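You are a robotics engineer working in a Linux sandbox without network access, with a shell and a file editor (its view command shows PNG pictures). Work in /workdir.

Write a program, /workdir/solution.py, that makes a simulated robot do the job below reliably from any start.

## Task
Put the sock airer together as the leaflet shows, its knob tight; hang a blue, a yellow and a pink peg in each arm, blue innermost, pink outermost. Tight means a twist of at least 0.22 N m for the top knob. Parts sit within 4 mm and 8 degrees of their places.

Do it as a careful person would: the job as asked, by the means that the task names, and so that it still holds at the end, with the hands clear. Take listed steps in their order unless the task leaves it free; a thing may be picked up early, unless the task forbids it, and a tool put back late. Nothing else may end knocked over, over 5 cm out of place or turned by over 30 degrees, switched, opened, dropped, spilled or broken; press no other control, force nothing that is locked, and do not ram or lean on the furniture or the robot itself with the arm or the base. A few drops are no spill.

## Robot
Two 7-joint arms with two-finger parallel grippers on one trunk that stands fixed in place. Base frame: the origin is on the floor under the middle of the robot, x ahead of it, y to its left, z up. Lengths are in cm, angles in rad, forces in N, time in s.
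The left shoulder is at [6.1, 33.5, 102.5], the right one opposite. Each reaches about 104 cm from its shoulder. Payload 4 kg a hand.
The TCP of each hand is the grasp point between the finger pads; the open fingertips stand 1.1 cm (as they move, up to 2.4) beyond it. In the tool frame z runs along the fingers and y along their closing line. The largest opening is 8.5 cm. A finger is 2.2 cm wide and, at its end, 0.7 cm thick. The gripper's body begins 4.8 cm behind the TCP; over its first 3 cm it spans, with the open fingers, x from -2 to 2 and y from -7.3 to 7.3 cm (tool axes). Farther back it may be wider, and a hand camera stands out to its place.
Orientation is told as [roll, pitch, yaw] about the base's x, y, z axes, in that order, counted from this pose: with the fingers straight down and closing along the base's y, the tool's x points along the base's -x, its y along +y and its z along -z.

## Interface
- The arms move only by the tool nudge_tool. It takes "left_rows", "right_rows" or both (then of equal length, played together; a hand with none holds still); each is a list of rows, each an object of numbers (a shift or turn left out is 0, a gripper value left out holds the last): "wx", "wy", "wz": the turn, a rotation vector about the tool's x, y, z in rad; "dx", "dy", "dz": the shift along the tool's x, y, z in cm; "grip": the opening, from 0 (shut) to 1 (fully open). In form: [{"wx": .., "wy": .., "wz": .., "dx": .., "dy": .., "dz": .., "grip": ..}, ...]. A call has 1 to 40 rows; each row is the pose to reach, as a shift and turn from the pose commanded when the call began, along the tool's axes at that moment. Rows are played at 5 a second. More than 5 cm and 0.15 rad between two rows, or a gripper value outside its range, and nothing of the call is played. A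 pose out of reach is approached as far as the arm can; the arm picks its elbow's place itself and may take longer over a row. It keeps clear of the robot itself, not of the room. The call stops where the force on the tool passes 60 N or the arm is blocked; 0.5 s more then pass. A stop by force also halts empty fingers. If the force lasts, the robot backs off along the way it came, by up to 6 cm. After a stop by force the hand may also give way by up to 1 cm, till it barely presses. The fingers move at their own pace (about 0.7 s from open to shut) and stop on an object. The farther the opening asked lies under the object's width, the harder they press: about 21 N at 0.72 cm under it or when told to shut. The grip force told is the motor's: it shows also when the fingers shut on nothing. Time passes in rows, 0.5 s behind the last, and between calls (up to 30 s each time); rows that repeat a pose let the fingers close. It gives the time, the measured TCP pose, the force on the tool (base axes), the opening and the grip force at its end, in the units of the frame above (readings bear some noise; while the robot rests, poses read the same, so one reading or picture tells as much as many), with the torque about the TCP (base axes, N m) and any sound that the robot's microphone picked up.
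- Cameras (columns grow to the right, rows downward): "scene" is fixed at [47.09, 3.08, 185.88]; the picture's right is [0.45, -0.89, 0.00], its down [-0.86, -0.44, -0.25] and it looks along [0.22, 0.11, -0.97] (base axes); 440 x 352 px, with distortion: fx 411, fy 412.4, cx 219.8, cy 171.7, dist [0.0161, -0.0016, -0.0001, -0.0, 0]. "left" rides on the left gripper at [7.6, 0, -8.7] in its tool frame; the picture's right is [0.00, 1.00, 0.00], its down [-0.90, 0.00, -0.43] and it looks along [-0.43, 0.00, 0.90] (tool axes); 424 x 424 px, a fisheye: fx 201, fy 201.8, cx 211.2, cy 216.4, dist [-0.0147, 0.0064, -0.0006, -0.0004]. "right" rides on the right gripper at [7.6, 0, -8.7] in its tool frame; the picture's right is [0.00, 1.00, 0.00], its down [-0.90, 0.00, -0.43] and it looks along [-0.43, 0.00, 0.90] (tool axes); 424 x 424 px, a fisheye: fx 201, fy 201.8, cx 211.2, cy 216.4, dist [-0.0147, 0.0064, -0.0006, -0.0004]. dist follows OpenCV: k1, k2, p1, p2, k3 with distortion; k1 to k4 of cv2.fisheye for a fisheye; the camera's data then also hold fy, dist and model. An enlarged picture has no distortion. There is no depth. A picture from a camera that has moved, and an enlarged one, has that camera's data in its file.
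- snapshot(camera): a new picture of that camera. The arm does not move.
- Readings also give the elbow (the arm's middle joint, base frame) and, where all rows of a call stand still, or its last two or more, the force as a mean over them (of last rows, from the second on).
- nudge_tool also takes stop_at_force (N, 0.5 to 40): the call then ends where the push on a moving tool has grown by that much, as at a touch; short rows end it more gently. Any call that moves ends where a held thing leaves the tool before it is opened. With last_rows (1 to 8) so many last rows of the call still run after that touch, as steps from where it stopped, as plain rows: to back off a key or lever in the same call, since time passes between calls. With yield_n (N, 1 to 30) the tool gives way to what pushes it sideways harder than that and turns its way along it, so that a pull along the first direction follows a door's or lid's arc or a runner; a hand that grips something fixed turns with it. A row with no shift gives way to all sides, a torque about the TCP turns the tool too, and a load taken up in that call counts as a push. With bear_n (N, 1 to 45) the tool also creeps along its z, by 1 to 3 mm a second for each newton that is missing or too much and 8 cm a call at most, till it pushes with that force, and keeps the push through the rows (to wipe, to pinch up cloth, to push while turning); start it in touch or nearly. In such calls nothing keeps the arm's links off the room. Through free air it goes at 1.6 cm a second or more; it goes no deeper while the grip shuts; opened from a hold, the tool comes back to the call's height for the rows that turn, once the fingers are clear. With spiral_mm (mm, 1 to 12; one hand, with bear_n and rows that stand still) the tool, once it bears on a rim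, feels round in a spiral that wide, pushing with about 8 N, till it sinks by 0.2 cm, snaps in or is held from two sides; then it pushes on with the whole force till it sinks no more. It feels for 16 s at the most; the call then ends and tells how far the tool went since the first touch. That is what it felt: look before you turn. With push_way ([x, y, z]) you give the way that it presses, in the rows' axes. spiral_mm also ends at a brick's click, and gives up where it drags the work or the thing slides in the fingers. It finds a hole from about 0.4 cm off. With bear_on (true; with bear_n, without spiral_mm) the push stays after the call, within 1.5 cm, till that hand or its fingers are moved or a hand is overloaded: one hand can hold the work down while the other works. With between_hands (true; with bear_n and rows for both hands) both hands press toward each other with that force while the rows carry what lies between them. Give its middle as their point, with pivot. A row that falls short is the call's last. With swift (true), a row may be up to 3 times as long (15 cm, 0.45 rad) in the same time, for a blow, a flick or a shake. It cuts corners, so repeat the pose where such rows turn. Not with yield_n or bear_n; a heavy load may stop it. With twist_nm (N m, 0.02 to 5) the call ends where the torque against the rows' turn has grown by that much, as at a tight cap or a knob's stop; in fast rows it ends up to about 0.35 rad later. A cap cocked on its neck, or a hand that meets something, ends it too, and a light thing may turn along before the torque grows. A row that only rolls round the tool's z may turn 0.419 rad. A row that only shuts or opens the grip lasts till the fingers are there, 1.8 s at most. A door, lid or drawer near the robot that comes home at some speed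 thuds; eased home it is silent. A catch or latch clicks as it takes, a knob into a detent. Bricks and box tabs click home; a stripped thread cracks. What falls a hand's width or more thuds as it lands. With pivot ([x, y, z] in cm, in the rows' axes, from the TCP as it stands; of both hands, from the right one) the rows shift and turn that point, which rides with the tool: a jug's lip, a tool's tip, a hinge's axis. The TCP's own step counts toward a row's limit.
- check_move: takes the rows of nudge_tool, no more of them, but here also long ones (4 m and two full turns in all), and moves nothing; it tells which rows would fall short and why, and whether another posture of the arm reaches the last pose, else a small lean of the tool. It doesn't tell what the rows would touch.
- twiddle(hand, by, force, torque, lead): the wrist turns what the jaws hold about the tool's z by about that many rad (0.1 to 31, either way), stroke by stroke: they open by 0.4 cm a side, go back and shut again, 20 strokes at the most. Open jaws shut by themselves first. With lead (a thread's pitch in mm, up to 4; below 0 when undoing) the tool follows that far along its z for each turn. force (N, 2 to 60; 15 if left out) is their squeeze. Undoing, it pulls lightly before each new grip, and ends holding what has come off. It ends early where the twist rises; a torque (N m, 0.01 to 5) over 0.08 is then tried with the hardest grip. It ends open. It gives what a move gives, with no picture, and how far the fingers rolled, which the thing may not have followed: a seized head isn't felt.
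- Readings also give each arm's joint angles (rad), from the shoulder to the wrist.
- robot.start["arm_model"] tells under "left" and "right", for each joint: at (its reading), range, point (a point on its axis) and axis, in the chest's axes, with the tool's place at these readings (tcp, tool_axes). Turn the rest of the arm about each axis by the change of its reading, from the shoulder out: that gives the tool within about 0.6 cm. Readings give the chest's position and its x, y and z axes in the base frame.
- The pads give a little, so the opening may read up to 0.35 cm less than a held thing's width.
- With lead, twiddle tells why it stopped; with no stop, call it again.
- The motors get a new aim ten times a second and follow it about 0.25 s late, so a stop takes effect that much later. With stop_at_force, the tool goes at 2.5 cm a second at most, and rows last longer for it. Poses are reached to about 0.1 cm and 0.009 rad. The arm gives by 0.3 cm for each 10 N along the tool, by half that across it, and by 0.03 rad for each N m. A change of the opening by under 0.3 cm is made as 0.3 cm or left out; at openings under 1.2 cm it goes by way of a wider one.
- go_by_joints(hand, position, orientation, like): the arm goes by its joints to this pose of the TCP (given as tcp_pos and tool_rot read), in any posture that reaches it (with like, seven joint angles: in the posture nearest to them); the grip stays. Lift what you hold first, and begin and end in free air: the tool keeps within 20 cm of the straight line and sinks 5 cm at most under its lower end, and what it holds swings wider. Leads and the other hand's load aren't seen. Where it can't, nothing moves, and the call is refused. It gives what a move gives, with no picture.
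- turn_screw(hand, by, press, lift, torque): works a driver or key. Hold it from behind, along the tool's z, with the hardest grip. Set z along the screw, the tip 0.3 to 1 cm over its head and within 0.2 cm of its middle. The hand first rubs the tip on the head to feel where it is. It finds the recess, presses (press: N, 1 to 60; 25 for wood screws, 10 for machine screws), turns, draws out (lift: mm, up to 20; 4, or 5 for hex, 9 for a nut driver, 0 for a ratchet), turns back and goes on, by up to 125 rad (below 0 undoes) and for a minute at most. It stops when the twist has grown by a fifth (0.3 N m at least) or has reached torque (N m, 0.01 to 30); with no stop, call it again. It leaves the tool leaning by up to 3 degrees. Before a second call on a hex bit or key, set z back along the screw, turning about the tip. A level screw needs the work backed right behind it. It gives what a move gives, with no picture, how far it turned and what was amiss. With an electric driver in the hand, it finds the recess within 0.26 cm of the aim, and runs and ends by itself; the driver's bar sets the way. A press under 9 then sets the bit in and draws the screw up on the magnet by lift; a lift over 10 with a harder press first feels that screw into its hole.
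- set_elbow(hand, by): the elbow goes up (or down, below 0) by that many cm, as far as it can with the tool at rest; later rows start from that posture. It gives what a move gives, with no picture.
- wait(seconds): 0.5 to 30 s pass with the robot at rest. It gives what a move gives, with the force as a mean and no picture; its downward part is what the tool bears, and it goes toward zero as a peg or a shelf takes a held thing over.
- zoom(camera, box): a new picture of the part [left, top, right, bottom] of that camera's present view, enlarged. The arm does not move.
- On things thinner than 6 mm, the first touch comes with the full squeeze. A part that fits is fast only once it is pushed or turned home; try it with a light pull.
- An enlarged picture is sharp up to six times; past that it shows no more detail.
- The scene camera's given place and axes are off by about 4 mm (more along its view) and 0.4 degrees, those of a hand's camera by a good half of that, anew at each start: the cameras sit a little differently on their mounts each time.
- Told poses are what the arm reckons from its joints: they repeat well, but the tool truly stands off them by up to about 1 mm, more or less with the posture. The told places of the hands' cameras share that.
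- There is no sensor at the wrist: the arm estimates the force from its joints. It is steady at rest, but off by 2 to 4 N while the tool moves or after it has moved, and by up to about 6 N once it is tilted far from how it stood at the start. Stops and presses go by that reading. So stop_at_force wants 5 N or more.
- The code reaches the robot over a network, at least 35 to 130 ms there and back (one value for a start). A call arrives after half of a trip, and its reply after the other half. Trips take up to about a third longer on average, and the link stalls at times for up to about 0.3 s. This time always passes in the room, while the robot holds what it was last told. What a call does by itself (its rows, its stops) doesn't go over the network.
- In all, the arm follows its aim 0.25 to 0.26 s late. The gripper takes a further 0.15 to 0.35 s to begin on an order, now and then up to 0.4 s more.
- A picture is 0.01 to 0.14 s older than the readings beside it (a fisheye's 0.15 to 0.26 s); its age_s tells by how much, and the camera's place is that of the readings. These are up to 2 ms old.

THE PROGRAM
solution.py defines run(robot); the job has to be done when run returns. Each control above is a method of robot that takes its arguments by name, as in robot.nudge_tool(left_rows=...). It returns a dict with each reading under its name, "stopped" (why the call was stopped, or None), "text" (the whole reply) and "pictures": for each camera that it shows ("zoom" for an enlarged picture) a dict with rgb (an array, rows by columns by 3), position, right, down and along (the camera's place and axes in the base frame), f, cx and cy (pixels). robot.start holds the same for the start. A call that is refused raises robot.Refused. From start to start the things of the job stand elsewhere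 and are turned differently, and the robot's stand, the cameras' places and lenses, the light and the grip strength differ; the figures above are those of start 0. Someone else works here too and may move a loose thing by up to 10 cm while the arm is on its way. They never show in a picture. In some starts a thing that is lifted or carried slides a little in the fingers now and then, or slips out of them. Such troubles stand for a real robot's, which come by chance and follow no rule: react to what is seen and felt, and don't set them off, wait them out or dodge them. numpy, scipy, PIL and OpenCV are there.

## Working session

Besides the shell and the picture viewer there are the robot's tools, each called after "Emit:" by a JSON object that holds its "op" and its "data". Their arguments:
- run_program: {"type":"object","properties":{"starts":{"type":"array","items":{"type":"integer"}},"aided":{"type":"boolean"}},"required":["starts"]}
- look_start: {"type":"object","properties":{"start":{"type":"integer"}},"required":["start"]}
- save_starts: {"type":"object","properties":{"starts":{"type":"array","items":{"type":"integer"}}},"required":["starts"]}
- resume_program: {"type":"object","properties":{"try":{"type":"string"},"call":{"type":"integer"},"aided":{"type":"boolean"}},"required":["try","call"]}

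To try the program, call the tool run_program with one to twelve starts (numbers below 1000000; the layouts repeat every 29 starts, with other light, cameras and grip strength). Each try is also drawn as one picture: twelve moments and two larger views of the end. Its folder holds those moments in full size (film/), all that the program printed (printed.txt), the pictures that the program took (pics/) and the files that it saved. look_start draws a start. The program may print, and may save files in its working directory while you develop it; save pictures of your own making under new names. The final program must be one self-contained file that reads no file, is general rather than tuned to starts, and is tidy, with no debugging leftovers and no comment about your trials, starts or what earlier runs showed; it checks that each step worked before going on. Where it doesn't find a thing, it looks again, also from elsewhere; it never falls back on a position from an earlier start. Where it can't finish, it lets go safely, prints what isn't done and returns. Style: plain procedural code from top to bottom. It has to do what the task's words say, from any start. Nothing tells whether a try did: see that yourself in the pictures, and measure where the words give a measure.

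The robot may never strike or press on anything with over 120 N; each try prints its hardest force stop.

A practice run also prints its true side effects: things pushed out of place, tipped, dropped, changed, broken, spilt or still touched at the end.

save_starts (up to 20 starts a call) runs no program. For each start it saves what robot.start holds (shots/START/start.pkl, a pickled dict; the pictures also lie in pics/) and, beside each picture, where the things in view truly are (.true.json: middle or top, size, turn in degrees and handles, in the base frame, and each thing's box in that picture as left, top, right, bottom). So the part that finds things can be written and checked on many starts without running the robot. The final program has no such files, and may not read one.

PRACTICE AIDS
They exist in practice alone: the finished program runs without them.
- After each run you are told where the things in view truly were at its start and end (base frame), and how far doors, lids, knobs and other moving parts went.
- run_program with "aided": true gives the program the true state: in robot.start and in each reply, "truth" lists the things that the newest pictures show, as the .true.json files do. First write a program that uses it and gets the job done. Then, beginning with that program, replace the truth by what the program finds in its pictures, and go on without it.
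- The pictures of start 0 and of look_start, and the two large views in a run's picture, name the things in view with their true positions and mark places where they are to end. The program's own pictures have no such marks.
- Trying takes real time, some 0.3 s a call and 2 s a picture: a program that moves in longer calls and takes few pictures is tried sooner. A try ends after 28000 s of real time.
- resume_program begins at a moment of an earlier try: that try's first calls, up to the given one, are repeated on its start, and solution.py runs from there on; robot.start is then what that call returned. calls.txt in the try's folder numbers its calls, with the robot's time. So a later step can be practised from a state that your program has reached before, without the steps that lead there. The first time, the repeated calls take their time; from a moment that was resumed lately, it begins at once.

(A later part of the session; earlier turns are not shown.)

```bash
cd /workdir; cat src/40_survey.py
```

```text
# ---------------------------------------------------------------- finding the things

# The ways in which each kind of thing can lie, as turns from upright.
RESTS = {"board": [0 * X], "foot": [0 * X], "post": [angle * DEG * X for angle in (90, 80, 100, 0)],
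         "hub": [0 * X, 90 * DEG * X], "arm": [k * 45 * DEG * X for k in range(8)], "knob": [0 * X, 90 * DEG * X],
         "peg": [90 * DEG * X, 90 * DEG * Y, 0 * X]}
FLAT = (10, 10, 0.01, 0.001, 0.001, 0.5)
TUMBLED = (10, 10, 1.0, 0.3, 0.3, 0.5)
UNROLLED = (1, 1, 1, 0.002, 0.2, 0.2)
STANDING = (1, 1, 0.03, 0.01, 0.01, 0.05)
LEANING = (1, 1, 0.2, 0.15, 0.15, 0.1)
SEEN, CLEARLY_SEEN = 0.38, 0.55
TABLE_TOP = boxes((-100, 200, -200, 200, TABLE - 50, TABLE))


def things(*statuses, kind=None):
    return [thing for thing in state["things"] if thing["status"] in statuses and kind in (None, thing["kind"])]


def add_thing(kind, colour, where=np.eye(4), status="missing"):
    name = f"{colour} peg" if kind == "peg" else kind
    state["things"].append({"number": len(state["things"]), "name": name, "kind": kind, "colour": colour,
                            "pose": where, "status": status, "standing": kind in ("peg", "post"),
                            "host": None, "misses": 0})


def layers_for(thing, view):
    """The view tinted for a thing; the post, and whatever is held, take on the colours round them."""
    if thing["kind"] == "peg":
        return tinted(view, thing["colour"], 0.08 if thing["status"] == "held" else 0.02)
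    if thing["kind"] == "post" or thing["status"] == "held":
        return tinted(view, "any")
    return tinted(view, thing["colour"], {"knob": 0.2, "arm": 0.08}.get(thing["kind"], 0.02))


def solids_of(group, key="solids"):
    return np.concatenate([NO_BOXES] + [placed(thing["pose"], SHAPES[thing["kind"]][key]) for thing in group])


def limbs(hand):
    """Boxes round one of the robot's arms and its gripper."""
    joints = [SHOULDER[hand], reading(hand, "elbow"), SHOULDER[hand] + wrist_of(hand, tool(hand))]
    links = [placed(pose(a, turn(turn_onto(Z, unit(b - a)))), boxes((-5, 5, -5, 5, -5, length(b - a) + 5)))
             for a, b in zip(joints, joints[1:])]
    return np.concatenate(links + [placed(tool(hand), hand_solids(reading(hand, "opening")))])


def present_but(*subjects):
    return [thing for thing in things("loose", "fitted", "held") if thing not in subjects]


def screened(view, *subjects):
    """The view, knowing of all that may hide the subjects in it."""
    robot = [placed(tool(hand), finger_screens(reading(hand, "opening"))) if hand == view["camera"] else limbs(hand)
             for hand in HANDS]
    view["blockers"] = np.concatenate([TABLE_TOP, solids_of(present_but(*subjects), "core")] + robot)
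    return view


def blank_view(eye, blockers):
    """A view without a picture, wide enough for anything, to tell what an eye would see."""
    return {"pose": eye, "f": 1.0, "centre": np.full(2, 50.0), "rgb": np.zeros((100, 100)), "blockers": blockers}


def in_sight(thing, view):
    """The share of a thing's edges that nothing hides in the view."""
    shown, total = (len(visible_edges(SHAPES[thing["kind"]], thing["pose"], one)[0])
                    for one in (screened(view, thing), blank_view(view["pose"], NO_BOXES)))
    return shown / max(total, 1)


def lowest(kind, where):
    return corners(placed(where, SHAPES[kind]["solids"]))[..., 2].min()


def laid(kind, where, view, ground):
    """The pose, shifted along the line of sight until the thing's lowest point is at that height."""
    sight = apply(where, SHAPES[kind]["middle"]) - view["pose"][:3, 3]
    return shifted(where, sight * (ground - lowest(kind, where)) / sight[2])


def supported(kind, where, view):
    """The poses near this one, along the line of sight, in which the thing lies on top of something."""
    solids, tops = SHAPES[kind]["solids"], corners(view["blockers"])[..., 2].max(1).round(2)
    poses = {top: laid(kind, where, view, top + 0.04) for top in set(tops) if abs(top - lowest(kind, where)) < 4}
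    return [one for top, one in poses.items()
            if clearance(placed(one, solids), view["blockers"][tops == top]) < 0.1
            and clearance(placed(one, solids), view["blockers"][tops < top + 2]) > -0.6] or [where]


def levelled(kind, where):
    """The pose, turned about the thing's middle until it lies on a face; an arm is only rolled, a peg's tip sinks."""
    up = unit(where[2, :3] * (kind != "arm", 1, 1))
    face = np.sign(up) * (np.arange(3) == np.abs(up).argmax())
    middle = pose(SHAPES[kind]["middle"])
    return where @ middle @ pose(rotation=turn(turn_onto(face + 0.065 * Z * (kind == "peg"), up))) @ inverse(middle)


def turned_right(match, view, layers):
    """Of the four ways in which an arm's bar fills one place, that which the view and its supports bear out."""
    halves = [np.r_[boxes((-6.8, 0, -1.1, 1.1, -0.4, 0.4)), SHAPES["arm"]["solids"][1:]],
              boxes((-1.2, 6.8, -1.1, 1.1, -0.4, 0.4))]
    doubt = 0.01 * apart(view["pose"], match.pose)[0]

    def merit(way):
        offs = [abs(clearance(placed(way.pose, half), view["blockers"])) for half in halves]
        return way.evidence - sum(max(off - doubt, 0) / doubt for off in offs)

    flips = [pose(rotation=turn(np.pi * axis)) for axis in (0 * X, X, Y, Z)]
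    return max((rated(SHAPES["arm"], match.pose @ flip, view, layers) for flip in flips), key=merit)


def grounded(kind, match, view):
    """The match, shifted a little along the line of sight until the thing rests on what is under it."""
    sight = match.pose[:3, 3] - view["pose"][:3, 3]
    poses = [shifted(match.pose, share * sight) for share in np.linspace(0.016, -0.016, 25)]
    free = gaps(placed(poses, SHAPES[kind]["solids"]), view["blockers"], 1).reshape(25, -1).min(1) > 0.02
    return match if free[0] or not free.any() else match._replace(pose=poses[free.argmax()])


def locate_resting(kind, guesses, view, layers, span):
    """Like locate, for a part that lies flat unless the view clearly tells otherwise."""
    model = SHAPES[kind]
    free = locate(model, guesses, view, layers, span, TUMBLED)
    if kind == "arm":
        free = turned_right(free, view, layers)
        flat = grounded(kind, locate(model, [levelled(kind, free.pose)], view, layers, 0.2, UNROLLED, free.pose), view)
    else:
        flat = locate(model, supported(kind, levelled(kind, free.pose), view), view, layers, 0.3, FLAT)
    sunk = lowest(kind, free.pose) < TABLE - 0.15 - 0.01 * apart(view["pose"], free.pose)[0]
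    return flat if sunk or flat.evidence > 0.94 * free.evidence - 0.4 else grounded(kind, free, view)


def locate_lying(kind, guesses, view, layers, span):
    """Like locate, for any loose thing. A board's two ribs look alike, and so do a knob's sides but for its hole."""
    if kind == "board":
        rough = locate(SHAPES[kind], guesses, view, layers, span, FLAT).pose
        guesses, span = [rough @ pose(x * X) for x in (0, -7.1, 7.1)], 1.5
    if kind in ("board", "foot"):
        return locate(SHAPES[kind], guesses, view, layers, span, FLAT)
    match = locate_resting(kind, guesses, view, layers, span)
    if kind != "knob" or abs(match.pose[2, 2]) < 0.7:
        return match
    flipped = locate_resting(kind, [match.pose @ pose(2.2 * Z, turn(np.pi * X))], view, layers, 1.0)
    inverted, upright = sorted([match, flipped], key=lambda one: one.pose[2, 2])
    hole, face = (sample(view["rgb"], project(view, apply(inverted.pose, circle(radius, 0, 12)))[None]).mean(-1)
                  for radius in (0.25, 0.95))
    return inverted if hole.mean() < 0.8 * face.min() else upright


def lying_near(kind, point, view, layers, span):
    """The best match for a thing that shows near a point and lies in any way, be it on top of the airer."""
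    model, arms = SHAPES[kind], solids_of(things("fitted", kind="arm"))
    grounds = [TABLE if kind in ("board", "foot") else BOARD]
    if clearance(placed(laid(kind, pose(point - model["middle"]), view, ARMS_TOP), model["solids"]), arms) < 3:
        grounds.append(ARMS_TOP)
    yaws = np.linspace(0, 2 * np.pi, int(7 * model["radius"]), endpoint=False)
    matches = []
    for ground, rests in itertools.product(grounds, [RESTS[kind]] if kind == "arm" else zip(RESTS[kind])):
        rotations = [turn(Z * yaw) @ turn(rest) for rest in rests for yaw in yaws]
        guesses = [laid(kind, pose(point - one @ model["middle"], one), view, ground) for one in rotations]
        matches.append(locate_lying(kind, guesses, view, layers, span))
    return max(matches, key=lambda match: match.evidence)


def find_again(thing, view, thorough=False):
    """Measures a loose thing near its last place; tells whether it is there."""
    kind, layers, view = thing["kind"], layers_for(thing, view), screened(view, thing)
    middle = apply(thing["pose"], SHAPES[kind]["middle"])
    if thing["standing"]:
        match = locate(SHAPES[kind], [thing["pose"]], view, layers, 1.5, STANDING)
        if match.share < CLEARLY_SEEN and view["camera"] != "scene":
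            leaning = locate(SHAPES[kind], [thing["pose"]], view, layers, 1.5, LEANING)
            match = leaning if leaning.share > match.share + 0.12 else match
    else:
        turns = {"arm": RESTS["arm"], "peg": [0 * Z, 90 * DEG * Z]}.get(kind, [0 * Z])
        match = locate_lying(kind, [thing["pose"] @ pose(rotation=turn(one)) for one in turns], view, layers, 1.5)
        if thorough and kind not in ("board", "foot") and (kind != "arm" or match.share < 0.6):
            other = lying_near(kind, middle, view, layers, 2.5)
            match = other if other.evidence > 1.1 * match.evidence + 0.5 else match
    moved = length(apply(match.pose, SHAPES[kind]["middle"]) - middle) > 0.7
    found = match.share > (CLEARLY_SEEN if moved else SEEN)
    if found:
        thing["pose"] = match.pose
    return found


def blot(view, layers, solids):
    """Takes the colour out of the view where the solids are."""
    mask = np.ones(layers.shape[:2], np.uint8)
    for outline in project(view, corners(solids)):
        cv2.fillConvexPoly(mask, cv2.convexHull(np.clip(outline, -9999, 9999).astype(np.int32)), 0)
    layers[..., 3] *= mask


def patches(layers):
    return cv2.morphologyEx((layers[..., 3] > 0.5).astype(np.uint8), cv2.MORPH_OPEN, np.ones((5, 5), np.uint8))


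def clutter(view, colour, leeway):
    """Where the view shows what had that colour from the start, without being one of the parts."""
    first = state["first view"]
    layers = tinted(first, colour, leeway)
    blot(first, layers, grown(solids_of(thing for thing in first["things"] if thing["colour"] == colour), 2.0))
    square = rectangle(5, 5, TABLE, *view["point"][:2])
    warp = cv2.getPerspectiveTransform(*(project(one, square).astype(np.float32) for one in (first, view)))
    return cv2.warpPerspective(cv2.dilate(patches(layers), np.ones((13, 13), np.uint8)), warp, view["rgb"].shape[1::-1])


def blobs(view, mask, kind):
    """Where on the table patches of colour lie that could be a thing of that kind."""
    eye = view["pose"]
    area = {"board": 600, "foot": 170, "hub": 24, "arm": 18, "knob": 12, "peg": 5, "post": 20}[kind]
    found = []
    for contour in cv2.findContours(mask, cv2.RETR_LIST, cv2.CHAIN_APPROX_SIMPLE)[0]:
        centre, sides, _ = cv2.minAreaRect(contour)
        ray = eye[:3, :3] @ np.r_[(centre - view["centre"]) / view["f"], 1]
        point = eye[:3, 3] + ray * (BOARD + 1 - eye[2, 3]) / min(ray[2], -0.05)
        scale = pixel_scale(view, point)
        if 0.3 < cv2.contourArea(contour) / scale ** 2 / area < 12 and (kind == "board" or on_table(point)):
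            found.append((point, np.clip(abs(max(sides) / scale / 2 - SHAPES[kind]["radius"]) + 1.5, 2, 12)))
    return found


def on_table(point):
    places = [apply(inverse(board["pose"]), point) for board in things("loose", kind="board")]
    return any(abs(x) < 36 and -12 < y < 42 for x, y, _ in places)


def seek(group, view, leeway):
    """Looks all over the view for missing things that are alike."""
    kind, colour = group[0]["kind"], group[0]["colour"]
    layers = tinted(view, colour, leeway)
    blot(view, layers, grown(solids_of(t for t in things("loose", "fitted") if t["colour"] == colour), 0.35))
    fresh = 1 - clutter(view, colour, leeway) if "first view" in state else 1
    for thing in group:
        best = Match(0, SEEN, None)
        for point, span in blobs(view, fresh * patches(layers), kind):
            best = max(best, lying_near(kind, point, screened(view), layers, span), key=lambda match: match.share)
            if best.share > 0.62:
                break
        if best.pose is None:
            return
        thing.update(pose=best.pose, status="loose", standing=False)
        blot(view, layers, grown(solids_of([thing]), 0.35))


def seek_standing(group, view):
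    """Looks for pegs in the racks, or for the post in its stand."""
    kind, layers = group[0]["kind"], layers_for(group[0], view)
    places = [board["pose"] @ place for board in things("loose", kind="board") for place in HOLDERS[kind]]
    matches = [locate(SHAPES[kind], [place], screened(view), layers, 0.7, STANDING) for place in places
               if all(apart(place, thing["pose"])[0] > 2 for thing in things("loose", kind=kind))]
    for thing, match in zip(sorted(group, key=lambda one: not one["standing"]), sorted(matches, key=lambda one: -one.share)):
        if match.share > (SEEN if thing["standing"] else CLEARLY_SEEN):
            thing.update(pose=match.pose, status="loose", standing=True)


def relocate(thing, where):
    """Notes a new pose of a thing; what is fitted on it goes along."""
    for guest in things("fitted"):
        if guest["host"] is thing:
            relocate(guest, where @ inverse(thing["pose"]) @ guest["pose"])
    thing["pose"] = where


def lose(thing):
    """Notes that a thing is gone, with all that was fitted on it."""
    for guest in things("fitted"):
        if guest["host"] is thing:
            lose(guest)
    for seat in state["seats"]:
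        if seat["part"] is thing:
            seat.update(part=None, done=False)
    thing.update(status="missing", host=None, pose=np.eye(4), standing=False, misses=0)


def find_airer(view):
    """Measures what is built so far as one body, wherever it may have been pushed."""
    built = things("fitted")
    foot = built[0]["pose"]
    model = joined([(SHAPES[thing["kind"]], inverse(foot) @ thing["pose"]) for thing in built])
    layers = np.maximum(tinted(view, "white"), tinted(view, "mint"))
    for span, yaws in ((1.5, [0]), (12, np.arange(-45, 45, 4) * DEG)):
        match = locate(model, [foot @ spin(yaw) for yaw in yaws], screened(view, *built), layers, span, FLAT)
        if match.share > SEEN:
            relocate(built[0], match.pose)
            return


def missing(name):
    return [thing for thing in things("missing") if thing["name"] == name]


def survey(view, leeway=0.0):
    """Measures anew the things that the view shows well, and seeks the missing ones in it."""
    if things("fitted") and in_sight(things("fitted")[0], view) > 0.3:
        find_airer(view)
    for thing in things("loose"):
        shown = in_sight(thing, view)
        if shown > 0.4 and not find_again(thing, view, True) and shown > 0.6:
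            thing["status"] = "missing"
    for name in dict.fromkeys(thing["name"] for thing in things("missing")):
        if missing(name)[0]["kind"] in HOLDERS:
            seek_standing(missing(name), view)
        if missing(name):
            seek(missing(name), view, leeway)


def find_leaflet(view):
    """Boxes round the leaflet, which leans back from where the bare wood behind the boards ends."""
    depths, wood, parts = np.arange(34, 52, 0.5), tinted(view, "brown", 0.14), grown(solids_of(things("loose")), 0.5)
    spans = []
    for x in range(-45, 45, 9):
        strip = apply(bench_frame(), [(x + aside, y, TABLE - BOARD) for y in depths for aside in range(-2, 12)])
        bare = (sample(wood, project(view, strip)[None])[0, :, 3] > 0.5) | hidden(strip, view["pose"][:3, 3], parts)
        front = depths[bare.reshape(len(depths), -1).mean(1) < 0.85].min(initial=depths[-1]) - 1
        spans += [(x, x + 9, front, 70, -1, 10), (x, x + 9, front + 3.5, 70, -1, 45)]
    return placed(bench_frame(), boxes(*spans))


def balance(view, share):
    """Sets the camera's colours so that the table's wood, the brighter half of the view's middle, has its true hue."""
    middle = slice(*(int(len(view["rgb"]) * (1 + side * share) / 2) for side in (-1, 1)))
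    values = chroma(view["rgb"][middle, middle]).reshape(-1, 3)
    green, blue, _ = np.median(values[values[:, 2] >= np.median(values[:, 2])], 0) - (-0.16, -0.43, 0)
    gains = np.exp([green, 0, green - blue]).astype(np.float32)
    state["gains"][view["camera"]] *= gains
    view["rgb"] *= gains


def align(view, model, where, span, slack):
    """Corrects the camera's place by how far a model whose pose is known seems to be off."""
    eye = camera_pose(view["camera"])
    match = locate(model, [where], view, tinted(view, "any"), span, slack, eye)
    if match.share > SEEN:
        state["correction"][view["camera"]] @= inverse(eye) @ where @ inverse(match.pose) @ eye
        view["pose"] = where @ inverse(match.pose) @ view["pose"]
    return match.share > SEEN


def list_things():
    state["things"] = []
    for kind, colour, count in (("board", "brown", 2), ("foot", "white", 1), ("post", "white", 1),
                                ("hub", "white", 1), *(("peg", colour, 4) for colour in SLOTS),
                                ("arm", "mint", 4), ("knob", "dark", 1)):
        for _ in range(count):
            add_thing(kind, colour)
```

```bash
cd /workdir; cat src/50_plan.py
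```

```text
# ---------------------------------------------------------------- choosing grasps

FINGER_ROOM = 0.9
HOVER = pose((0, 0, -6))
CAMERA = np.array([7.6, 0, -8.7, 1])
HANDOVER_COST, PUT_DOWN_COST = 4.0, 25.0
# How many like positions a part has in its seat, and how far above the seat it first meets its host.
SYMMETRY = {"foot": 1, "post": 4, "hub": 4, "arm": 1, "knob": 12, "peg": 2}
ENTRY = {"foot": 0.0, "post": 3.0, "hub": 4.4, "arm": 2.0, "knob": 1.4, "peg": 4.6}


def fan(site, closing, inward, width, depths, most_lean, cost=0.0, room=FINGER_ROOM):
    """Grasps that lean about the closing line; the fingers pass the site by depth in the inward direction."""
    grasps = []
    for lean, depth, side in itertools.product(np.arange(-most_lean, most_lean + 1, 15) * DEG, depths, (1, -1)):
        along = turn(lean * closing) @ inward
        tip = site + inward * (depth - 0.45 - 0.65 * abs(np.sin(lean))) + 0.45 * along
        rotation = np.c_[side * np.cross(closing, along), side * closing, along]
        grasps.append((pose(tip - fingertip(width) * along, rotation), width, width + room, cost))
    return grasps


def skewed(site, closing, inward, width, depth, most_lean, skews):
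    """Fans that are rolled or yawed off the faces by pairs of angles; the part turns to fit as the fingers shut."""
    fans = []
    for (roll, yaw), side in itertools.product(skews, (1, -1)):
        skew = turn(side * roll * np.cross(closing, inward)) @ turn(side * yaw * inward)
        fans.append(fan(site, skew @ closing, skew @ inward, width, [depth], most_lean,
                        1.5 + 4 * (roll + abs(yaw)), 1.1 + roll + 2 * abs(yaw)))
    return fans


def grasp_list(kind):
    sideways = [(X, Y), (X, -Y), (Y, X), (Y, -X)]
    if kind == "foot":
        fans = [fan(3.7 * Z, closing, -Z, 3.2, [1.2], 45) for closing in (X, Y)]
    elif kind == "post":
        fans = [fan(12.5 * Z, closing, -Z, 1.6, [1.3], 30) for closing in (X, Y)]
        fans += [fan(z * Z, *way, 1.6, [0.65, 1.3], 60) for way in sideways for z in (3, 7.5, 11.5)]
        for way, z in itertools.product(sideways, (2, 11.5)):
            fans += skewed(z * Z, *way, 1.6, 0.4, 45, [(0.3, 0), (0, 0.3), (0, 0.6), (0.3, 0.6), (0.3, -0.6)])
    elif kind == "hub":
        fans = [fan(aside * np.cross(closing, Z), closing, inward, 5.6, [0.2, 0.8], 60, abs(aside))
                for closing in (X, Y) for inward in (Z, -Z) for aside in (-1.6, 0, 1.6)]
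        fans += [fan(0 * Z, *way, 5.6, [-0.8], 30, 1.0) for way in sideways]
        for closing, inward in itertools.product((X, Y), (Z, -Z)):
            fans += skewed(0 * Z, closing, inward, 5.6, 0.3, 60, [(0.15, 0), (0, 0.3), (0.15, 0.4), (0.15, -0.4)])
    elif kind == "knob":
        fans = [fan(0.8 * Z, turn(Z * angle * DEG) @ X, inward, 4.05, [0.55], 75)
                for angle in range(15, 180, 30) for inward in (Z, -Z)]
        fans += [fan(1.1 * Z, Z, turn(Z * angle * DEG) @ X, 2.2, [0.7], 0, 1.0) for angle in range(0, 360, 15)]
    elif kind == "peg":
        fans = [fan(-0.7 * Z, Y, -Z, 1.4, [0.45], 60), fan(-0.7 * Z, X, -Z, 2.0, [0.15, 0.45], 60, 0.5)]
        for closing, inward in sideways:
            fans.append(fan(-0.6 * Z, closing, inward, closing @ (2.0, 1.4, 0), [0.5], 60, 0.7))
            shank = closing @ (1.4, 0.9, 0)
            fans.append(fan(-4.4 * Z, closing, inward, shank, [0.35, 0.6], 60, 0.5))
            fans.append(fan(-3 * Z, Z, inward, 6.0, [0.35], 60, 2.0, 1.2))
            fans += skewed(-3 * Z, Z, inward, 6.0, 0.3, 67.5, [(0, 0.2), (0, 0.45)])
            fans += skewed(-5.3 * Z, closing, inward, shank, 0.3, 67.5, [(0.2, 0), (0, 0.25), (0, 0.55)])
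            fans += skewed(-2.7 * Z, closing, inward, shank, 0.2, 45, [(0.2, 0), (0.4, 0), (0, 0.35)])
    else:
        fans = [fan(x * X, Y, inward, 2.2, [0.25, 0.6, 1.1], 75)
                for x in (-5.2, -4.4, -3.4, 0, 3.4, 5.6) for inward in (Z, -Z)]
        fans += [fan(x * X, Y, inward, 2.2, [0.2, 0.5], 30, 0.7, 0.5) for x in range(-6, 7) for inward in (Z, -Z)]
        fans += [fan(x * X, Z, inward, 0.8, [-0.2, 0.3, 0.9], 60) for x in (-3.9, 0, 3.4, 6) for inward in (Y, -Y)]
        fans += [fan(TENON * X - 1.5 * Z, *way, 1.0, [0.45], 45, 1.0) for way in sideways + [(X, Z), (Y, Z)]]
        for skew, x, side in itertools.product((-0.6, -0.3, 0.3, 0.6), (-5.8, -4.6, 0, 5.6), (1, -1)):
            _, across, up = turn(X * skew).T
            fans.append(fan(x * X, across, side * up, 2.2, [0.6], 30, 6 * abs(skew), 1.1))
            fans.append(fan(x * X, up, side * across, 0.8, [0.4], 30, 6 * abs(skew), 1.8))
            fans.append(fan(x * X, turn(Z * skew) @ Y, side * Z, 2.2, [0.25], 45, 8 * abs(skew), 1 + 3 * abs(skew)))
    return sum(fans, [])


def grasp_table(kind, grasps):
    """The grasps as arrays, with the hand's boxes in the part's frame and costs for holding and for seating."""
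    poses, widths, openings, costs = map(np.array, zip(*grasps))
    solids = SHAPES[kind]["solids"]
    hands = np.array([placed(where, hand_solids(opening, width)) for where, width, opening, _ in grasps])
    pad = np.array([(x, 0, -z) for x in np.linspace(-0.95, 0.95, 8) for z in np.arange(0.05, 3, 0.1)])
    points = np.array([apply(where, pad + fingertip(width) * Z) for where, width in zip(poses, widths)])
    local = np.einsum("bak,gpbk->gpba", solids[:, 6:].reshape(-1, 3, 3), points[:, :, None] - solids[:, :3])
    contact = 6.6 * (np.abs(local) < solids[:, 3:6]).all(3).any(2).mean(1)
    palm = gaps(hands[:, 8], solids, 1.0)
    holding = np.where(palm > 0.2, costs + (1.1 / (contact + 0.1)) ** 2, np.inf)

    lean = np.arccos(np.clip(-poses[:, 2, 2], -1, 1))
    spot = TENON * X * (kind == "arm")
    lever = length((points[:, 95] - spot)[:, :2])
    camera = (poses @ CAMERA)[:, :2] - spot[:2]
    # The camera should see the end that goes in; an arm's tenon shows from its own side only.
    blindness = np.clip(1 + camera[:, 0] / 6, 0, 1) * 2 if kind == "arm" else np.clip(1 - length(camera) / 7.5, 0, 1)
    seating = (lean / (55 * DEG)) ** 2 + (lever / 2.5) ** 2 + (1.8 if kind == "peg" else 1.2) * blindness
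    by_the_shank = (kind == "peg") & (points[:, 95, 2] < -2)
    return {"poses": poses, "widths": widths, "openings": openings, "hands": hands, "holding": holding,
            "seating": np.where((lean < 80 * DEG) & ~by_the_shank, seating, np.inf)}


def obstacles(*subjects):
    """The table, the leaflet and all things but the subjects, as boxes."""
    known = [thing for thing in things("loose", "fitted", "missing", "fixed") if thing not in subjects]
    return np.concatenate([TABLE_TOP, state["leaflet"], solids_of(known)])


def bench_frame():
    """Midway between the two racks, with x along them and y away from the robot."""
    first, second = (thing["pose"] for thing in state["things"] if thing["kind"] == "board")
    return blend(first, second, 0.5)


def exposure(poses):
    """How likely a part that slips out of the fingers at these poses is to go over the table's edge."""
    places = apply(inverse(bench_frame()), poses[..., :3, 3])
    return np.clip(1 - (places[..., 1] + 6) / (4 + 0.5 * np.abs(places[..., 2])), 0, 1) ** 2


def crowding(hands, solids):
    """A cost for how near each of several sets of the hand's boxes comes to the solids."""
    margins = np.array([0, 0, 0.1, 0.15] * 2 + [0.5] * 6)
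    room = gaps(hands.reshape(-1, 15), solids, 1.3).reshape(-1, len(margins)) - margins
    costs = (0.7 * np.exp(-np.maximum(room, 0) / 0.09) + 0.2 * np.maximum(0.8 - room, 0) + 8 * np.maximum(-room, 0))
    return np.where(room.min(1, initial=1) > -0.45, costs.sum(1), np.inf)


def stance_costs(table, where, solids, base, rise):
    """For each hand and grasp, the cost of holding a part there, and of coming and going."""
    poses = where @ table["poses"]
    costs = np.array([base + strain(hand, poses) + 0.2 * strain(hand, shifted(poses, Z * rise))
                      + 0.1 * strain(hand, poses @ pose(-3 * Z)) for hand in HANDS])
    open_ones = np.isfinite(costs).any(0)
    costs[:, open_ones] += crowding(table["hands"][open_ones], placed(inverse(where), solids))
    return costs


def failures(poses):
    """A cost for grasps near those that have been tried in vain."""
    return 4.0 * sum(np.abs((poses - one) * (2, 2, 2, 1)).max((1, 2)) < 1 for one in state["tried"])


def picking_costs(part, solids=None):
    table, solids = state["grasps"][part["kind"]], obstacles(part) if solids is None else solids
    poses = part["pose"] @ table["poses"]
    lean = np.arccos(np.clip(-poses[:, 2, 2], -1, 1))
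    base = table["holding"] + failures(poses) + (lean / (70 * DEG)) ** 2
    if not part["standing"]:
        base += 3 * hidden((poses @ CAMERA)[:, :3], apply(part["pose"], SHAPES[part["kind"]]["middle"]), solids)
    return stance_costs(table, part["pose"], solids, np.where(lean < 85 * DEG, base, np.inf), 3)


def like_poses(kind, where):
    return [where @ spin(2 * np.pi * k / SYMMETRY[kind]) for k in range(SYMMETRY[kind])]


def seating_costs(part, where, table):
    """For each like position in the seat, each hand and each grasp, the cost of putting the part in."""
    return np.array([stance_costs(table, one, obstacles(part), table["seating"], ENTRY[part["kind"]] + 1.5)
                     for one in like_poses(part["kind"], where)])


def meeting_poses(kind):
    """Poses over the table in which a part might pass from hand to hand."""
    spots = apply(bench_frame(), [(x, 12, 0) for x in range(-36, 37, 12)])
    spots = sorted(spots, key=lambda spot: max(length(spot - SHOULDER[hand]) for hand in HANDS))[:3]
    turns = Rotation.random(250, random_state=0).as_matrix()
    return np.array([pose(spot + Z * height - rotation @ SHAPES[kind]["middle"], rotation)
                     for spot in spots for height in (20, 30) for rotation in turns])


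def meeting_strain(hand, meetings, grasp):
    """The strain of holding the part at each meeting, with the wrist on its own side and well up."""
    poses = meetings @ grasp
    wrists = wrist_of(hand, poses) + SHOULDER[hand]
    aside = SIDE[hand] * np.cross(unit(meetings[:, :3, 3] * (1, 1, 0)), wrists)[:, 2]
    cost = strain(hand, poses) + 0.2 * strain(hand, poses @ HOVER) + 0.3 * (1 + poses[:, 2, 2]) ** 2
    return np.where((aside > 8) & (wrists[:, 2] > 88), cost + failures(poses) + 0.01 * (poses[:, 2, 3] - 90), np.inf)


def best_handover(part, giver, table, before, after):
    """The cheapest way to pass a part on: its cost, the giver's and taker's grasps, and the meeting pose.

    before holds the costs so far for the giver's grasps in table, after those to come for the taker's.
    """
    taking, meetings, solids = state["grasps"][part["kind"]], meeting_poses(part["kind"]), obstacles(part)
    after = after + taking["holding"] + HANDOVER_COST
    takers = np.argsort(after)[:min(np.isfinite(after).sum(), 120)]
    strains = np.array([meeting_strain(OTHER[giver], meetings, grasp) for grasp in taking["poses"][takers]])
    best = np.inf, None, None, None
    for given in np.argsort(before):
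        if before[given] + after.min() + 0.5 >= best[0]:
            break
        costs = before[given] + after[takers] + crowding(taking["hands"][takers], grown(table["hands"][given], 0.6))
        fitting = np.nonzero(costs < best[0])[0]
        costs = costs[fitting, None] + strains[fitting] + meeting_strain(giver, meetings, table["poses"][given])
        for row, meeting in zip(*np.unravel_index(np.argsort(costs, None)[:200], costs.shape)):
            if costs[row, meeting] >= best[0]:
                break
            taken = takers[fitting[row]]
            if clearance(placed(meetings[meeting], np.r_[table["hands"][given], taking["hands"][taken]]), solids) > 3:
                best = costs[row, meeting], given, taken, meetings[meeting]
    return best


def passing_costs(part, giver, after):
    """For a spread of the giver's grasps, the rough cost of passing the part on and having it seated."""
    table = state["grasps"][part["kind"]]
    takers = np.argsort(after + table["holding"])[:25]
    costs = np.full(len(table["poses"]), np.inf)
    firm = np.nonzero(table["holding"] < 1.5)[0]
    for given in np.random.default_rng(0).permutation(firm)[:250]:
        nearness = crowding(table["hands"][takers], grown(table["hands"][given], 0.8))
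        costs[given] = HANDOVER_COST + 1.5 + np.min((after + table["holding"])[takers] + nearness)
    return costs


def best_way(part, where, table, before):
    """How to get a part into its seat from grasps with these costs so far.

    It goes straight into one of its like positions, or to a meeting with the other hand, or else is put down first.
    """
    totals = before + seating_costs(part, where, table)
    position, side, grasp = np.unravel_index(totals.argmin(), totals.shape)
    best = {"cost": totals.min(), "hand": HANDS[side], "grasp": grasp, "position": position, "meeting": None}
    if part["kind"] == "foot" or best["cost"] <= before.min() + HANDOVER_COST + 1.5:
        return best
    if best["cost"] > before.min() + PUT_DOWN_COST:
        side, grasp = np.unravel_index(before.argmin(), before.shape)
        best.update(cost=before.min() + PUT_DOWN_COST, hand=HANDS[side], grasp=grasp, position=None)
    after = seating_costs(part, where, state["grasps"][part["kind"]]).min(0)
    for passes, (side, hand) in itertools.product((1, 2), enumerate(HANDS)):
        if before[side].min() + passes * (HANDOVER_COST + 1) + after[(side + passes) % 2].min() < best["cost"]:
            onward = after[1 - side] if passes == 1 else passing_costs(part, OTHER[hand], after[side])
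            cost, grasp, taken, meeting = best_handover(part, hand, table, before[side], onward)
            if cost < best["cost"]:
                best.update(cost=cost, hand=hand, grasp=grasp, position=None, meeting=meeting, taken=taken)
    return best


def cheapest_pairing(costs):
    """The least sum of costs[..., part, seat] that gives each part a seat, and the seats in that order."""
    parts, seats = costs.shape[-2:]
    orders = np.array(list(itertools.permutations(range(seats), parts)))
    sums = costs[..., np.arange(parts), orders].sum(-1)
    return sums.min(-1), orders[sums.argmin(-1)]


def pair_costs(picking, seating):
    """The cost for each part and seat; where no one grasp serves both, that of a handover."""
    straight = (picking[:, None] + seating[..., None, :, :, :]).min((-1, -2))
    passed = picking.min((1, 2))[:, None] + seating.min((-1, -2))[..., None, :] + HANDOVER_COST + 2
    return np.minimum(np.minimum(straight, passed), 99)


def next_pair(parts, seats):
    """Shares like parts out among their seats, and gives the pair that gains least by waiting."""
    kind, homes = parts[0]["kind"], [seat_pose(seat) for seat in seats]
    seating = np.array([seating_costs(parts[0], home, state["grasps"][kind]).min(0) for home in homes])
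    in_the_end = np.r_[obstacles(*parts), placed(homes, SHAPES[kind]["solids"])]
    now, later = (pair_costs(np.array([picking_costs(part, solids) for part in parts]), seating)
                  for solids in (None, in_the_end))
    order = cheapest_pairing(now)[1]
    first = (now - 0.8 * later)[np.arange(len(parts)), order].argmin()
    return parts[first], seats[order[first]]


def building_site(foot):
    """A free place for the foot, well on the table, from which the hands reach the knob and all slots best."""
    table, solids = state["grasps"]["peg"], obstacles(foot)[1:]
    picking = np.array([picking_costs(peg) for peg in things("loose", "missing") if peg["colour"] == "pink"])
    upright = np.nonzero(np.isfinite(table["seating"]) & (table["widths"] == 1.4) & (table["holding"] < 0.7))[0]
    slots = np.array([like_poses("peg", spin(k * np.pi / 2) @ pose((13.2, 0, 20.1))) for k in range(4)])
    on_arms = np.array([[spin(k * np.pi / 2) @ facing((2.8, 0, 23), np.pi, lean * DEG) for lean in (-30, 0, 30)]
                        for k in range(4)])
    sites = [(-0.5, foot["pose"])]
    for x, y in itertools.product(range(-8, 9, 2), range(3, 16, 2)):
        spot = bench_frame() @ pose((x, y, TABLE - BOARD))
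        path = steps(foot["pose"], pose(spot[:3, 3], foot["pose"][:3, :3]), 2)
        room = clearance(placed(path, SHAPES["foot"]["solids"]), solids)
        if room > 0.7:
            sites += [(0.5 / room, spot @ spin(yaw * DEG)) for yaw in range(0, 90, 15)]

    def cost(site):
        extra, where = site
        aside = apply(inverse(bench_frame()), where[:3, 3])[0]
        poses = shifted((where @ slots)[:, :, None] @ table["poses"][upright], 6 * Z)
        seating = np.stack([strain(hand, poses).min(1) + table["seating"][upright] for hand in HANDS], 1)
        top = where[:3, 3] + 25 * Z
        turning = min(strain(hand, facing(top, heading_of(hand, top))) for hand in HANDS)
        pegging = cheapest_pairing(pair_costs(picking[..., upright], seating))[0]
        arming = np.min([strain(hand, where @ on_arms) for hand in HANDS], (0, 2), initial=6).sum()
        return extra + min(turning, 50) + 0.4 * pegging + 0.25 * arming + (aside / 6) ** 2 + 7 * exposure(poses).mean()

    return min(sites, key=cost)[1]


def seat_pose(seat):
    return seat["host"]["part"]["pose"] @ seat["offset"]


def list_seats():
    """The leaflet's steps: each seat names the part that it takes, and lies at an offset on an earlier one."""
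    def seat(name, host, offset):
        height = host["height"] + offset[2, 3] if host else TABLE
        return {"name": name, "host": host, "offset": offset, "height": height, "part": None, "done": False}

    foot = seat("foot", None, None)
    post = seat("post", foot, pose(2.2 * Z))
    hub = seat("hub", post, pose(14.6 * Z))
    arms = [seat("arm", hub, spin(k * np.pi / 2) @ pose((8, 0, 1.5))) for k in range(4)]
    pegs = [seat(f"{colour} peg", arm, pose((x, 0, 1.8))) for colour, x in SLOTS.items() for arm in arms]
    return [foot, post, hub, *arms, seat("knob", hub, pose(1.9 * Z)), *pegs]
```

```bash
cd /workdir; cat src/60_move.py
```

```text
# ---------------------------------------------------------------- moving about

HEIGHTS = (0, 82, 88, 94, 100, 106, 112)


def body_of(hand):
    """A gripper and its load as boxes in the tool's frame."""
    load = state["load"][hand]
    carried = placed(load["hold"], SHAPES[load["part"]["kind"]]["solids"]) if load else NO_BOXES
    return np.r_[hand_solids(reading(hand, "opening")), carried]


def cheapest_path(hand, paths, onward=0):
    """Of several paths, that which is short, easy on the arm, clear of everything and safe for a load, and its cost.

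    onward tells for how many poses the tool will go on as high and as near the table's edge as it ends.
    """
    other = OTHER[hand]
    body, solids = body_of(hand), np.r_[obstacles(), limbs(other)[:2], placed(tool(other), body_of(other))]

    def costs(path):
        room = gaps(placed(path, body), solids, 2.5).reshape(len(path), -1).min(1)
        risk = 0.3 * exposure(path) + 0.001 * (path[:, 2, 3] - TABLE) if state["load"][hand] else 0
        return 0.02 + 0.1 * (2.5 - room) ** 3 + 10 * (room < 0) + 0.02 * np.minimum(strain(hand, path), 100) + risk

    path, each = min(((path, costs(np.array(path))) for path in paths),
                     key=lambda pair: pair[1].sum() + onward * pair[1][-1])
    return path, each.sum()


def ways_out(hand, start, height, afar):
    """Paths that back off along the tool and rise to a height; a load that goes afar may first go aside, and sink."""
    offsets = [-back * start[:3, 2] for back in (0, 7, 14)]
    if afar:
        asides = (0, 20, -20) if start[2, 3] > height + 3 > TABLE else (0,)
        offsets += [bench_frame()[:3, :3] @ (aside, inward, 1.5) for aside in asides for inward in (5, 9, 14)]
    paths = []
    for offset in offsets:
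        bend = drawn_in(hand, shifted(start, offset))
        top = drawn_in(hand, shifted(bend, Z * max(height - bend[2, 3], -30 * (length(offset) > 20))))
        paths.append([start] + steps(start, bend, 1) + steps(bend, top, 1))
    return paths


def route(hand, goal, heights):
    """The three legs, out, across and in, of the best way to a pose."""
    start, best, least = state["aim"][hand], None, np.inf
    afar = bool(state["load"][hand]) and apart(start, goal)[0] > 15
    for height in heights:
        (up, first), (down, last) = (cheapest_path(hand, ways_out(hand, end, height, afar), 30 * afar)
                                     for end in (start, goal))
        if first + last < least:
            across, middle = cheapest_path(hand, [sweep(hand, up[-1], down[-1], way) for way in (False, True)])
            if first + middle + last < least:
                best, least = (up, across, down[::-1]), first + middle + last
    return best


def travel_by_joints(hand, goal):
    """Rises, swings over and comes down again; tells whether that worked."""
    up, _, down = route(hand, goal, HEIGHTS[-1:])
    follow(hand, thinned(up))
    across = tool(hand)[2, 3] > 100 and swing_over(hand, down[0])
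    if not across and tool(hand)[2, 3] > 100 and swing_over(hand, shifted(rest_pose(hand, 45 * DEG), 6 * Z)):
        across = swing_over(hand, down[0])
    return across and follow(hand, down[:1] + thinned(down))


def travel_by_rows(hand, goal):
    up, across, down = route(hand, goal, HEIGHTS)
    rows = sum((thinned(leg) + leg[-1:] for leg in (up, across, down) if len(leg) > 3 or leg is across), [])
    within_reach = np.isfinite(strain(hand, np.array(across)))
    return within_reach[within_reach[:15].argmax():].all() and follow(hand, rows)


def travel(hand, goal):
    """Takes the tool to a pose; an arm that is contorted, or can't follow the way there, goes by its joints."""
    ways = (travel_by_joints, travel_by_rows) if is_contorted(hand) else (travel_by_rows, travel_by_joints)
    if not any(way(hand, goal) for way in ways):
        raise Setback(f"the {hand} hand did not get where it was sent")
    slide(hand, goal)


def settle(hand, goal):
    """Goes a short way to a pose, and corrects the aim until the readings agree with it."""
    slide(hand, goal, 1.2)
    for _ in range(2):
        distance, angle = apart(goal, tool(hand))
        if distance > 0.03 or angle > 0.004:
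            follow(hand, [state["aim"][hand] @ inverse(tool(hand)) @ goal] * 3)


def withdraw(hand, distance, step=1.1):
    """Takes a hand slowly up, or back along the tool, whichever keeps it clearer of the things round it."""
    start = state["aim"][hand]
    ends = [drawn_in(hand, shifted(start, distance * unit(share * Z - (1 - share) * start[:3, 2])))
            for share in (0, 0.5, 1)]
    glide(hand, cheapest_path(hand, [steps(start, end, step) for end in ends])[0])


def park(hand, outward=85 * DEG):
    if apart(rest_pose(hand, outward), tool(hand))[0] > 2:
        travel(hand, rest_pose(hand, outward))


# ---------------------------------------------------------------- looking closely

IN_FINGERS = (0.2, 0.04, 0.2, 0.005, 0.1, 0.005)
SLIPPED = (0.8, 0.04, 0.8, 0.01, 0.1, 0.01)
OFFERED = (0.4, 0.3, 0.4, 0.05, 0.1, 0.05)
ROLLED = (0.1, 0.1, 0.1, 0.1, 0.01, 0.003)
BUILT = (0.5, 0.5, 0.06, 0.015, 0.015, 0.08)
IN_SEAT = (0.08, 0.08, 0.5, 0.02, 0.02, 0.08)


def close_up(hand, thing, wider=0.0):
    """A view by the hand's camera that just holds a thing, or is wider by an angle."""
    eye, solids = camera_pose(hand)[:3, 3], solids_of([thing])
    rays = unit(corners(grown(solids, 1.0)).reshape(-1, 3) - eye)
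    outermost = rays[(rays @ rays.mean(0)).argmin()]
    centre = unit(outermost + rays[(rays @ outermost).argmin()])
    angle = max(0.9 * np.arccos((rays @ centre).min()), 3.8 / length(corners(solids) - eye).min())
    return look(hand, eye + centre, np.tan(min(angle + wider, 0.75)))


def overlook(hand, point, leeway=0.0):
    """Surveys the table round a point with a hand's camera."""
    park(OTHER[hand])
    travel(hand, viewpoint(hand, point - 9 * turn(Z * heading_of(hand, point)) @ X))
    grip(hand, FULL_OPENING)
    survey(look(hand, point, 25, 16), leeway)


def align_by_fingers(hand, point):
    """Finds how the hand's camera sits on its mount, from the open fingers in front of the table."""
    park(OTHER[hand])
    grip(hand, FULL_OPENING)
    travel(hand, viewpoint(hand, point))
    balance(look(hand, point, 25, 8), 1.0)
    view = look(hand, apply(tool(hand), -Z), 6.3, 31.7)
    return align(view, SHAPES["fingers"], tool(hand), 0.7, (0.3, 0.3, 0.3, 0.005, 0.005, 0.005))


def measure_loose(hand, part):
    if not find_again(part, close_up(hand, part)) and not find_again(part, close_up(hand, part, 0.2), True):
        part["status"] = "missing"
        raise Setback(f"the {part['name']} is not where it was")


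def note_hold(part, match):
    if match.share > SEEN:
        holder = holder_of(part)
        part["pose"], state["load"][holder]["hold"] = match.pose, inverse(tool(holder)) @ match.pose


def measure_load(hand, part, may_swing=True):
    """Finds with a hand's camera how a part sits in the fingers; the more it has slid, the clearer that must be."""
    holder, model, before = holder_of(part), SHAPES[part["kind"]], part["pose"]
    pads = tool(holder) @ pose((fingertip(state["load"][holder]["width"]) - 0.7) * Z)
    view = screened(close_up(hand, part), part)
    slack, layers = IN_FINGERS if hand == holder else OFFERED, layers_for(part, view)
    match = rated(model, fit(model, before, view, before, slack, pads, (6, 4, 2.5, 2)), view, layers)
    moved = locate(model, [before], view, layers, 0.7, slack, pads)
    if moved.share > match.share + 0.035 and moved.evidence > match.evidence + 0.3:
        match = moved
    if may_swing and match.share < CLEARLY_SEEN:
        view = screened(close_up(hand, part, 0.2), part)
        guesses = [turned_about(pads, Y * swing, before) for swing in np.linspace(-1.5, 1.5, 31)]
        swung = locate(model, guesses, view, tinted(view, part["colour"], 0.06), 2.0, SLIPPED, pads)
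        old, new = (rated(model, one.pose, view, layers_for(part, view)) for one in (match, swung))
        if new.share > max(old.share, match.share) + 0.12 and new.evidence > old.evidence + 1:
            match = new
    note_hold(part, match)


def measure_tenon(hand, arm):
    """The pads leave an arm rolled as it lay; its tenon, where the camera sees it, tells by how much."""
    root = arm["pose"] @ pose(TENON * X)
    if apply(inverse(root), camera_pose(hand)[:3, 3])[0] < -2.5:
        view = screened(look(hand, apply(root, -0.5 * Z), 5.0), arm)
        view.update(rgb=view["rgb"][100:300, 100:300].copy(), centre=view["centre"] - 100)
        guesses = [turned_about(root, X * roll, arm["pose"]) for roll in (0, -0.07, 0.07)]
        match = locate(SHAPES["arm"], guesses, view, tinted(view, "mint", 0.1), 0.2, ROLLED, root)
        if apart(match.pose, arm["pose"])[1] < 0.16:
            note_hold(arm, match)


def not_found(part):
    """A fitted part that isn't seen is a setback, and the third time in a row it counts as gone."""
    part["misses"] += 1
    if part["misses"] > 2:
        lose(part)
    raise Setback(f"the {part['name']} is not where it was put")


def host_shape(seat):
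    """The shape that tells where a seat is, and the things that it is made of."""
    host = seat["host"]["part"]
    return (SHAPES["hub on post"], [host, host["host"]]) if host["kind"] == "hub" else (SHAPES[host["kind"]], [host])


def measure_host(hand, seat):
    """Measures the part that has the seat."""
    model, pieces = host_shape(seat)
    host, slender = pieces[0], pieces[0]["kind"] == "post"
    if slender:
        measure_host(hand, seat["host"])
    yaw = np.arctan2(host["pose"][1, 0], host["pose"][0, 0])
    guess = pose([*host["pose"][:2, 3], seat["host"]["height"]], turn(Z * yaw))
    view = screened(close_up(hand, host), *pieces)
    match = locate(model, [guess], view, layers_for(host, view), 0.2 if slender else 1.0, BUILT, guess)
    if match.share < SEEN:
        not_found(host)
    host["misses"] = 0
    relocate(host, match.pose)


def height_in_seat(hand, part, seat):
    """How far a part that has been let go stands above its place; infinite where it isn't seen there."""
    measure_host(hand, seat["host"] if part["kind"] == "hub" else seat)
    kind, home = part["kind"], seat_pose(seat)
    view = screened(close_up(hand, part), part)
    yaws = np.arange(0, 60, 15) * DEG if kind == "knob" else [0]
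    guesses = [home @ pose(rise * Z) @ spin(yaw) for rise in np.arange(0, ENTRY[kind], 0.5) for yaw in yaws]
    match = locate(SHAPES[kind], guesses, view, layers_for(part, view), 0.4, IN_SEAT, home)
    return max(apply(inverse(home), match.pose[:3, 3])[2], 0) if match.share > SEEN else np.inf
```

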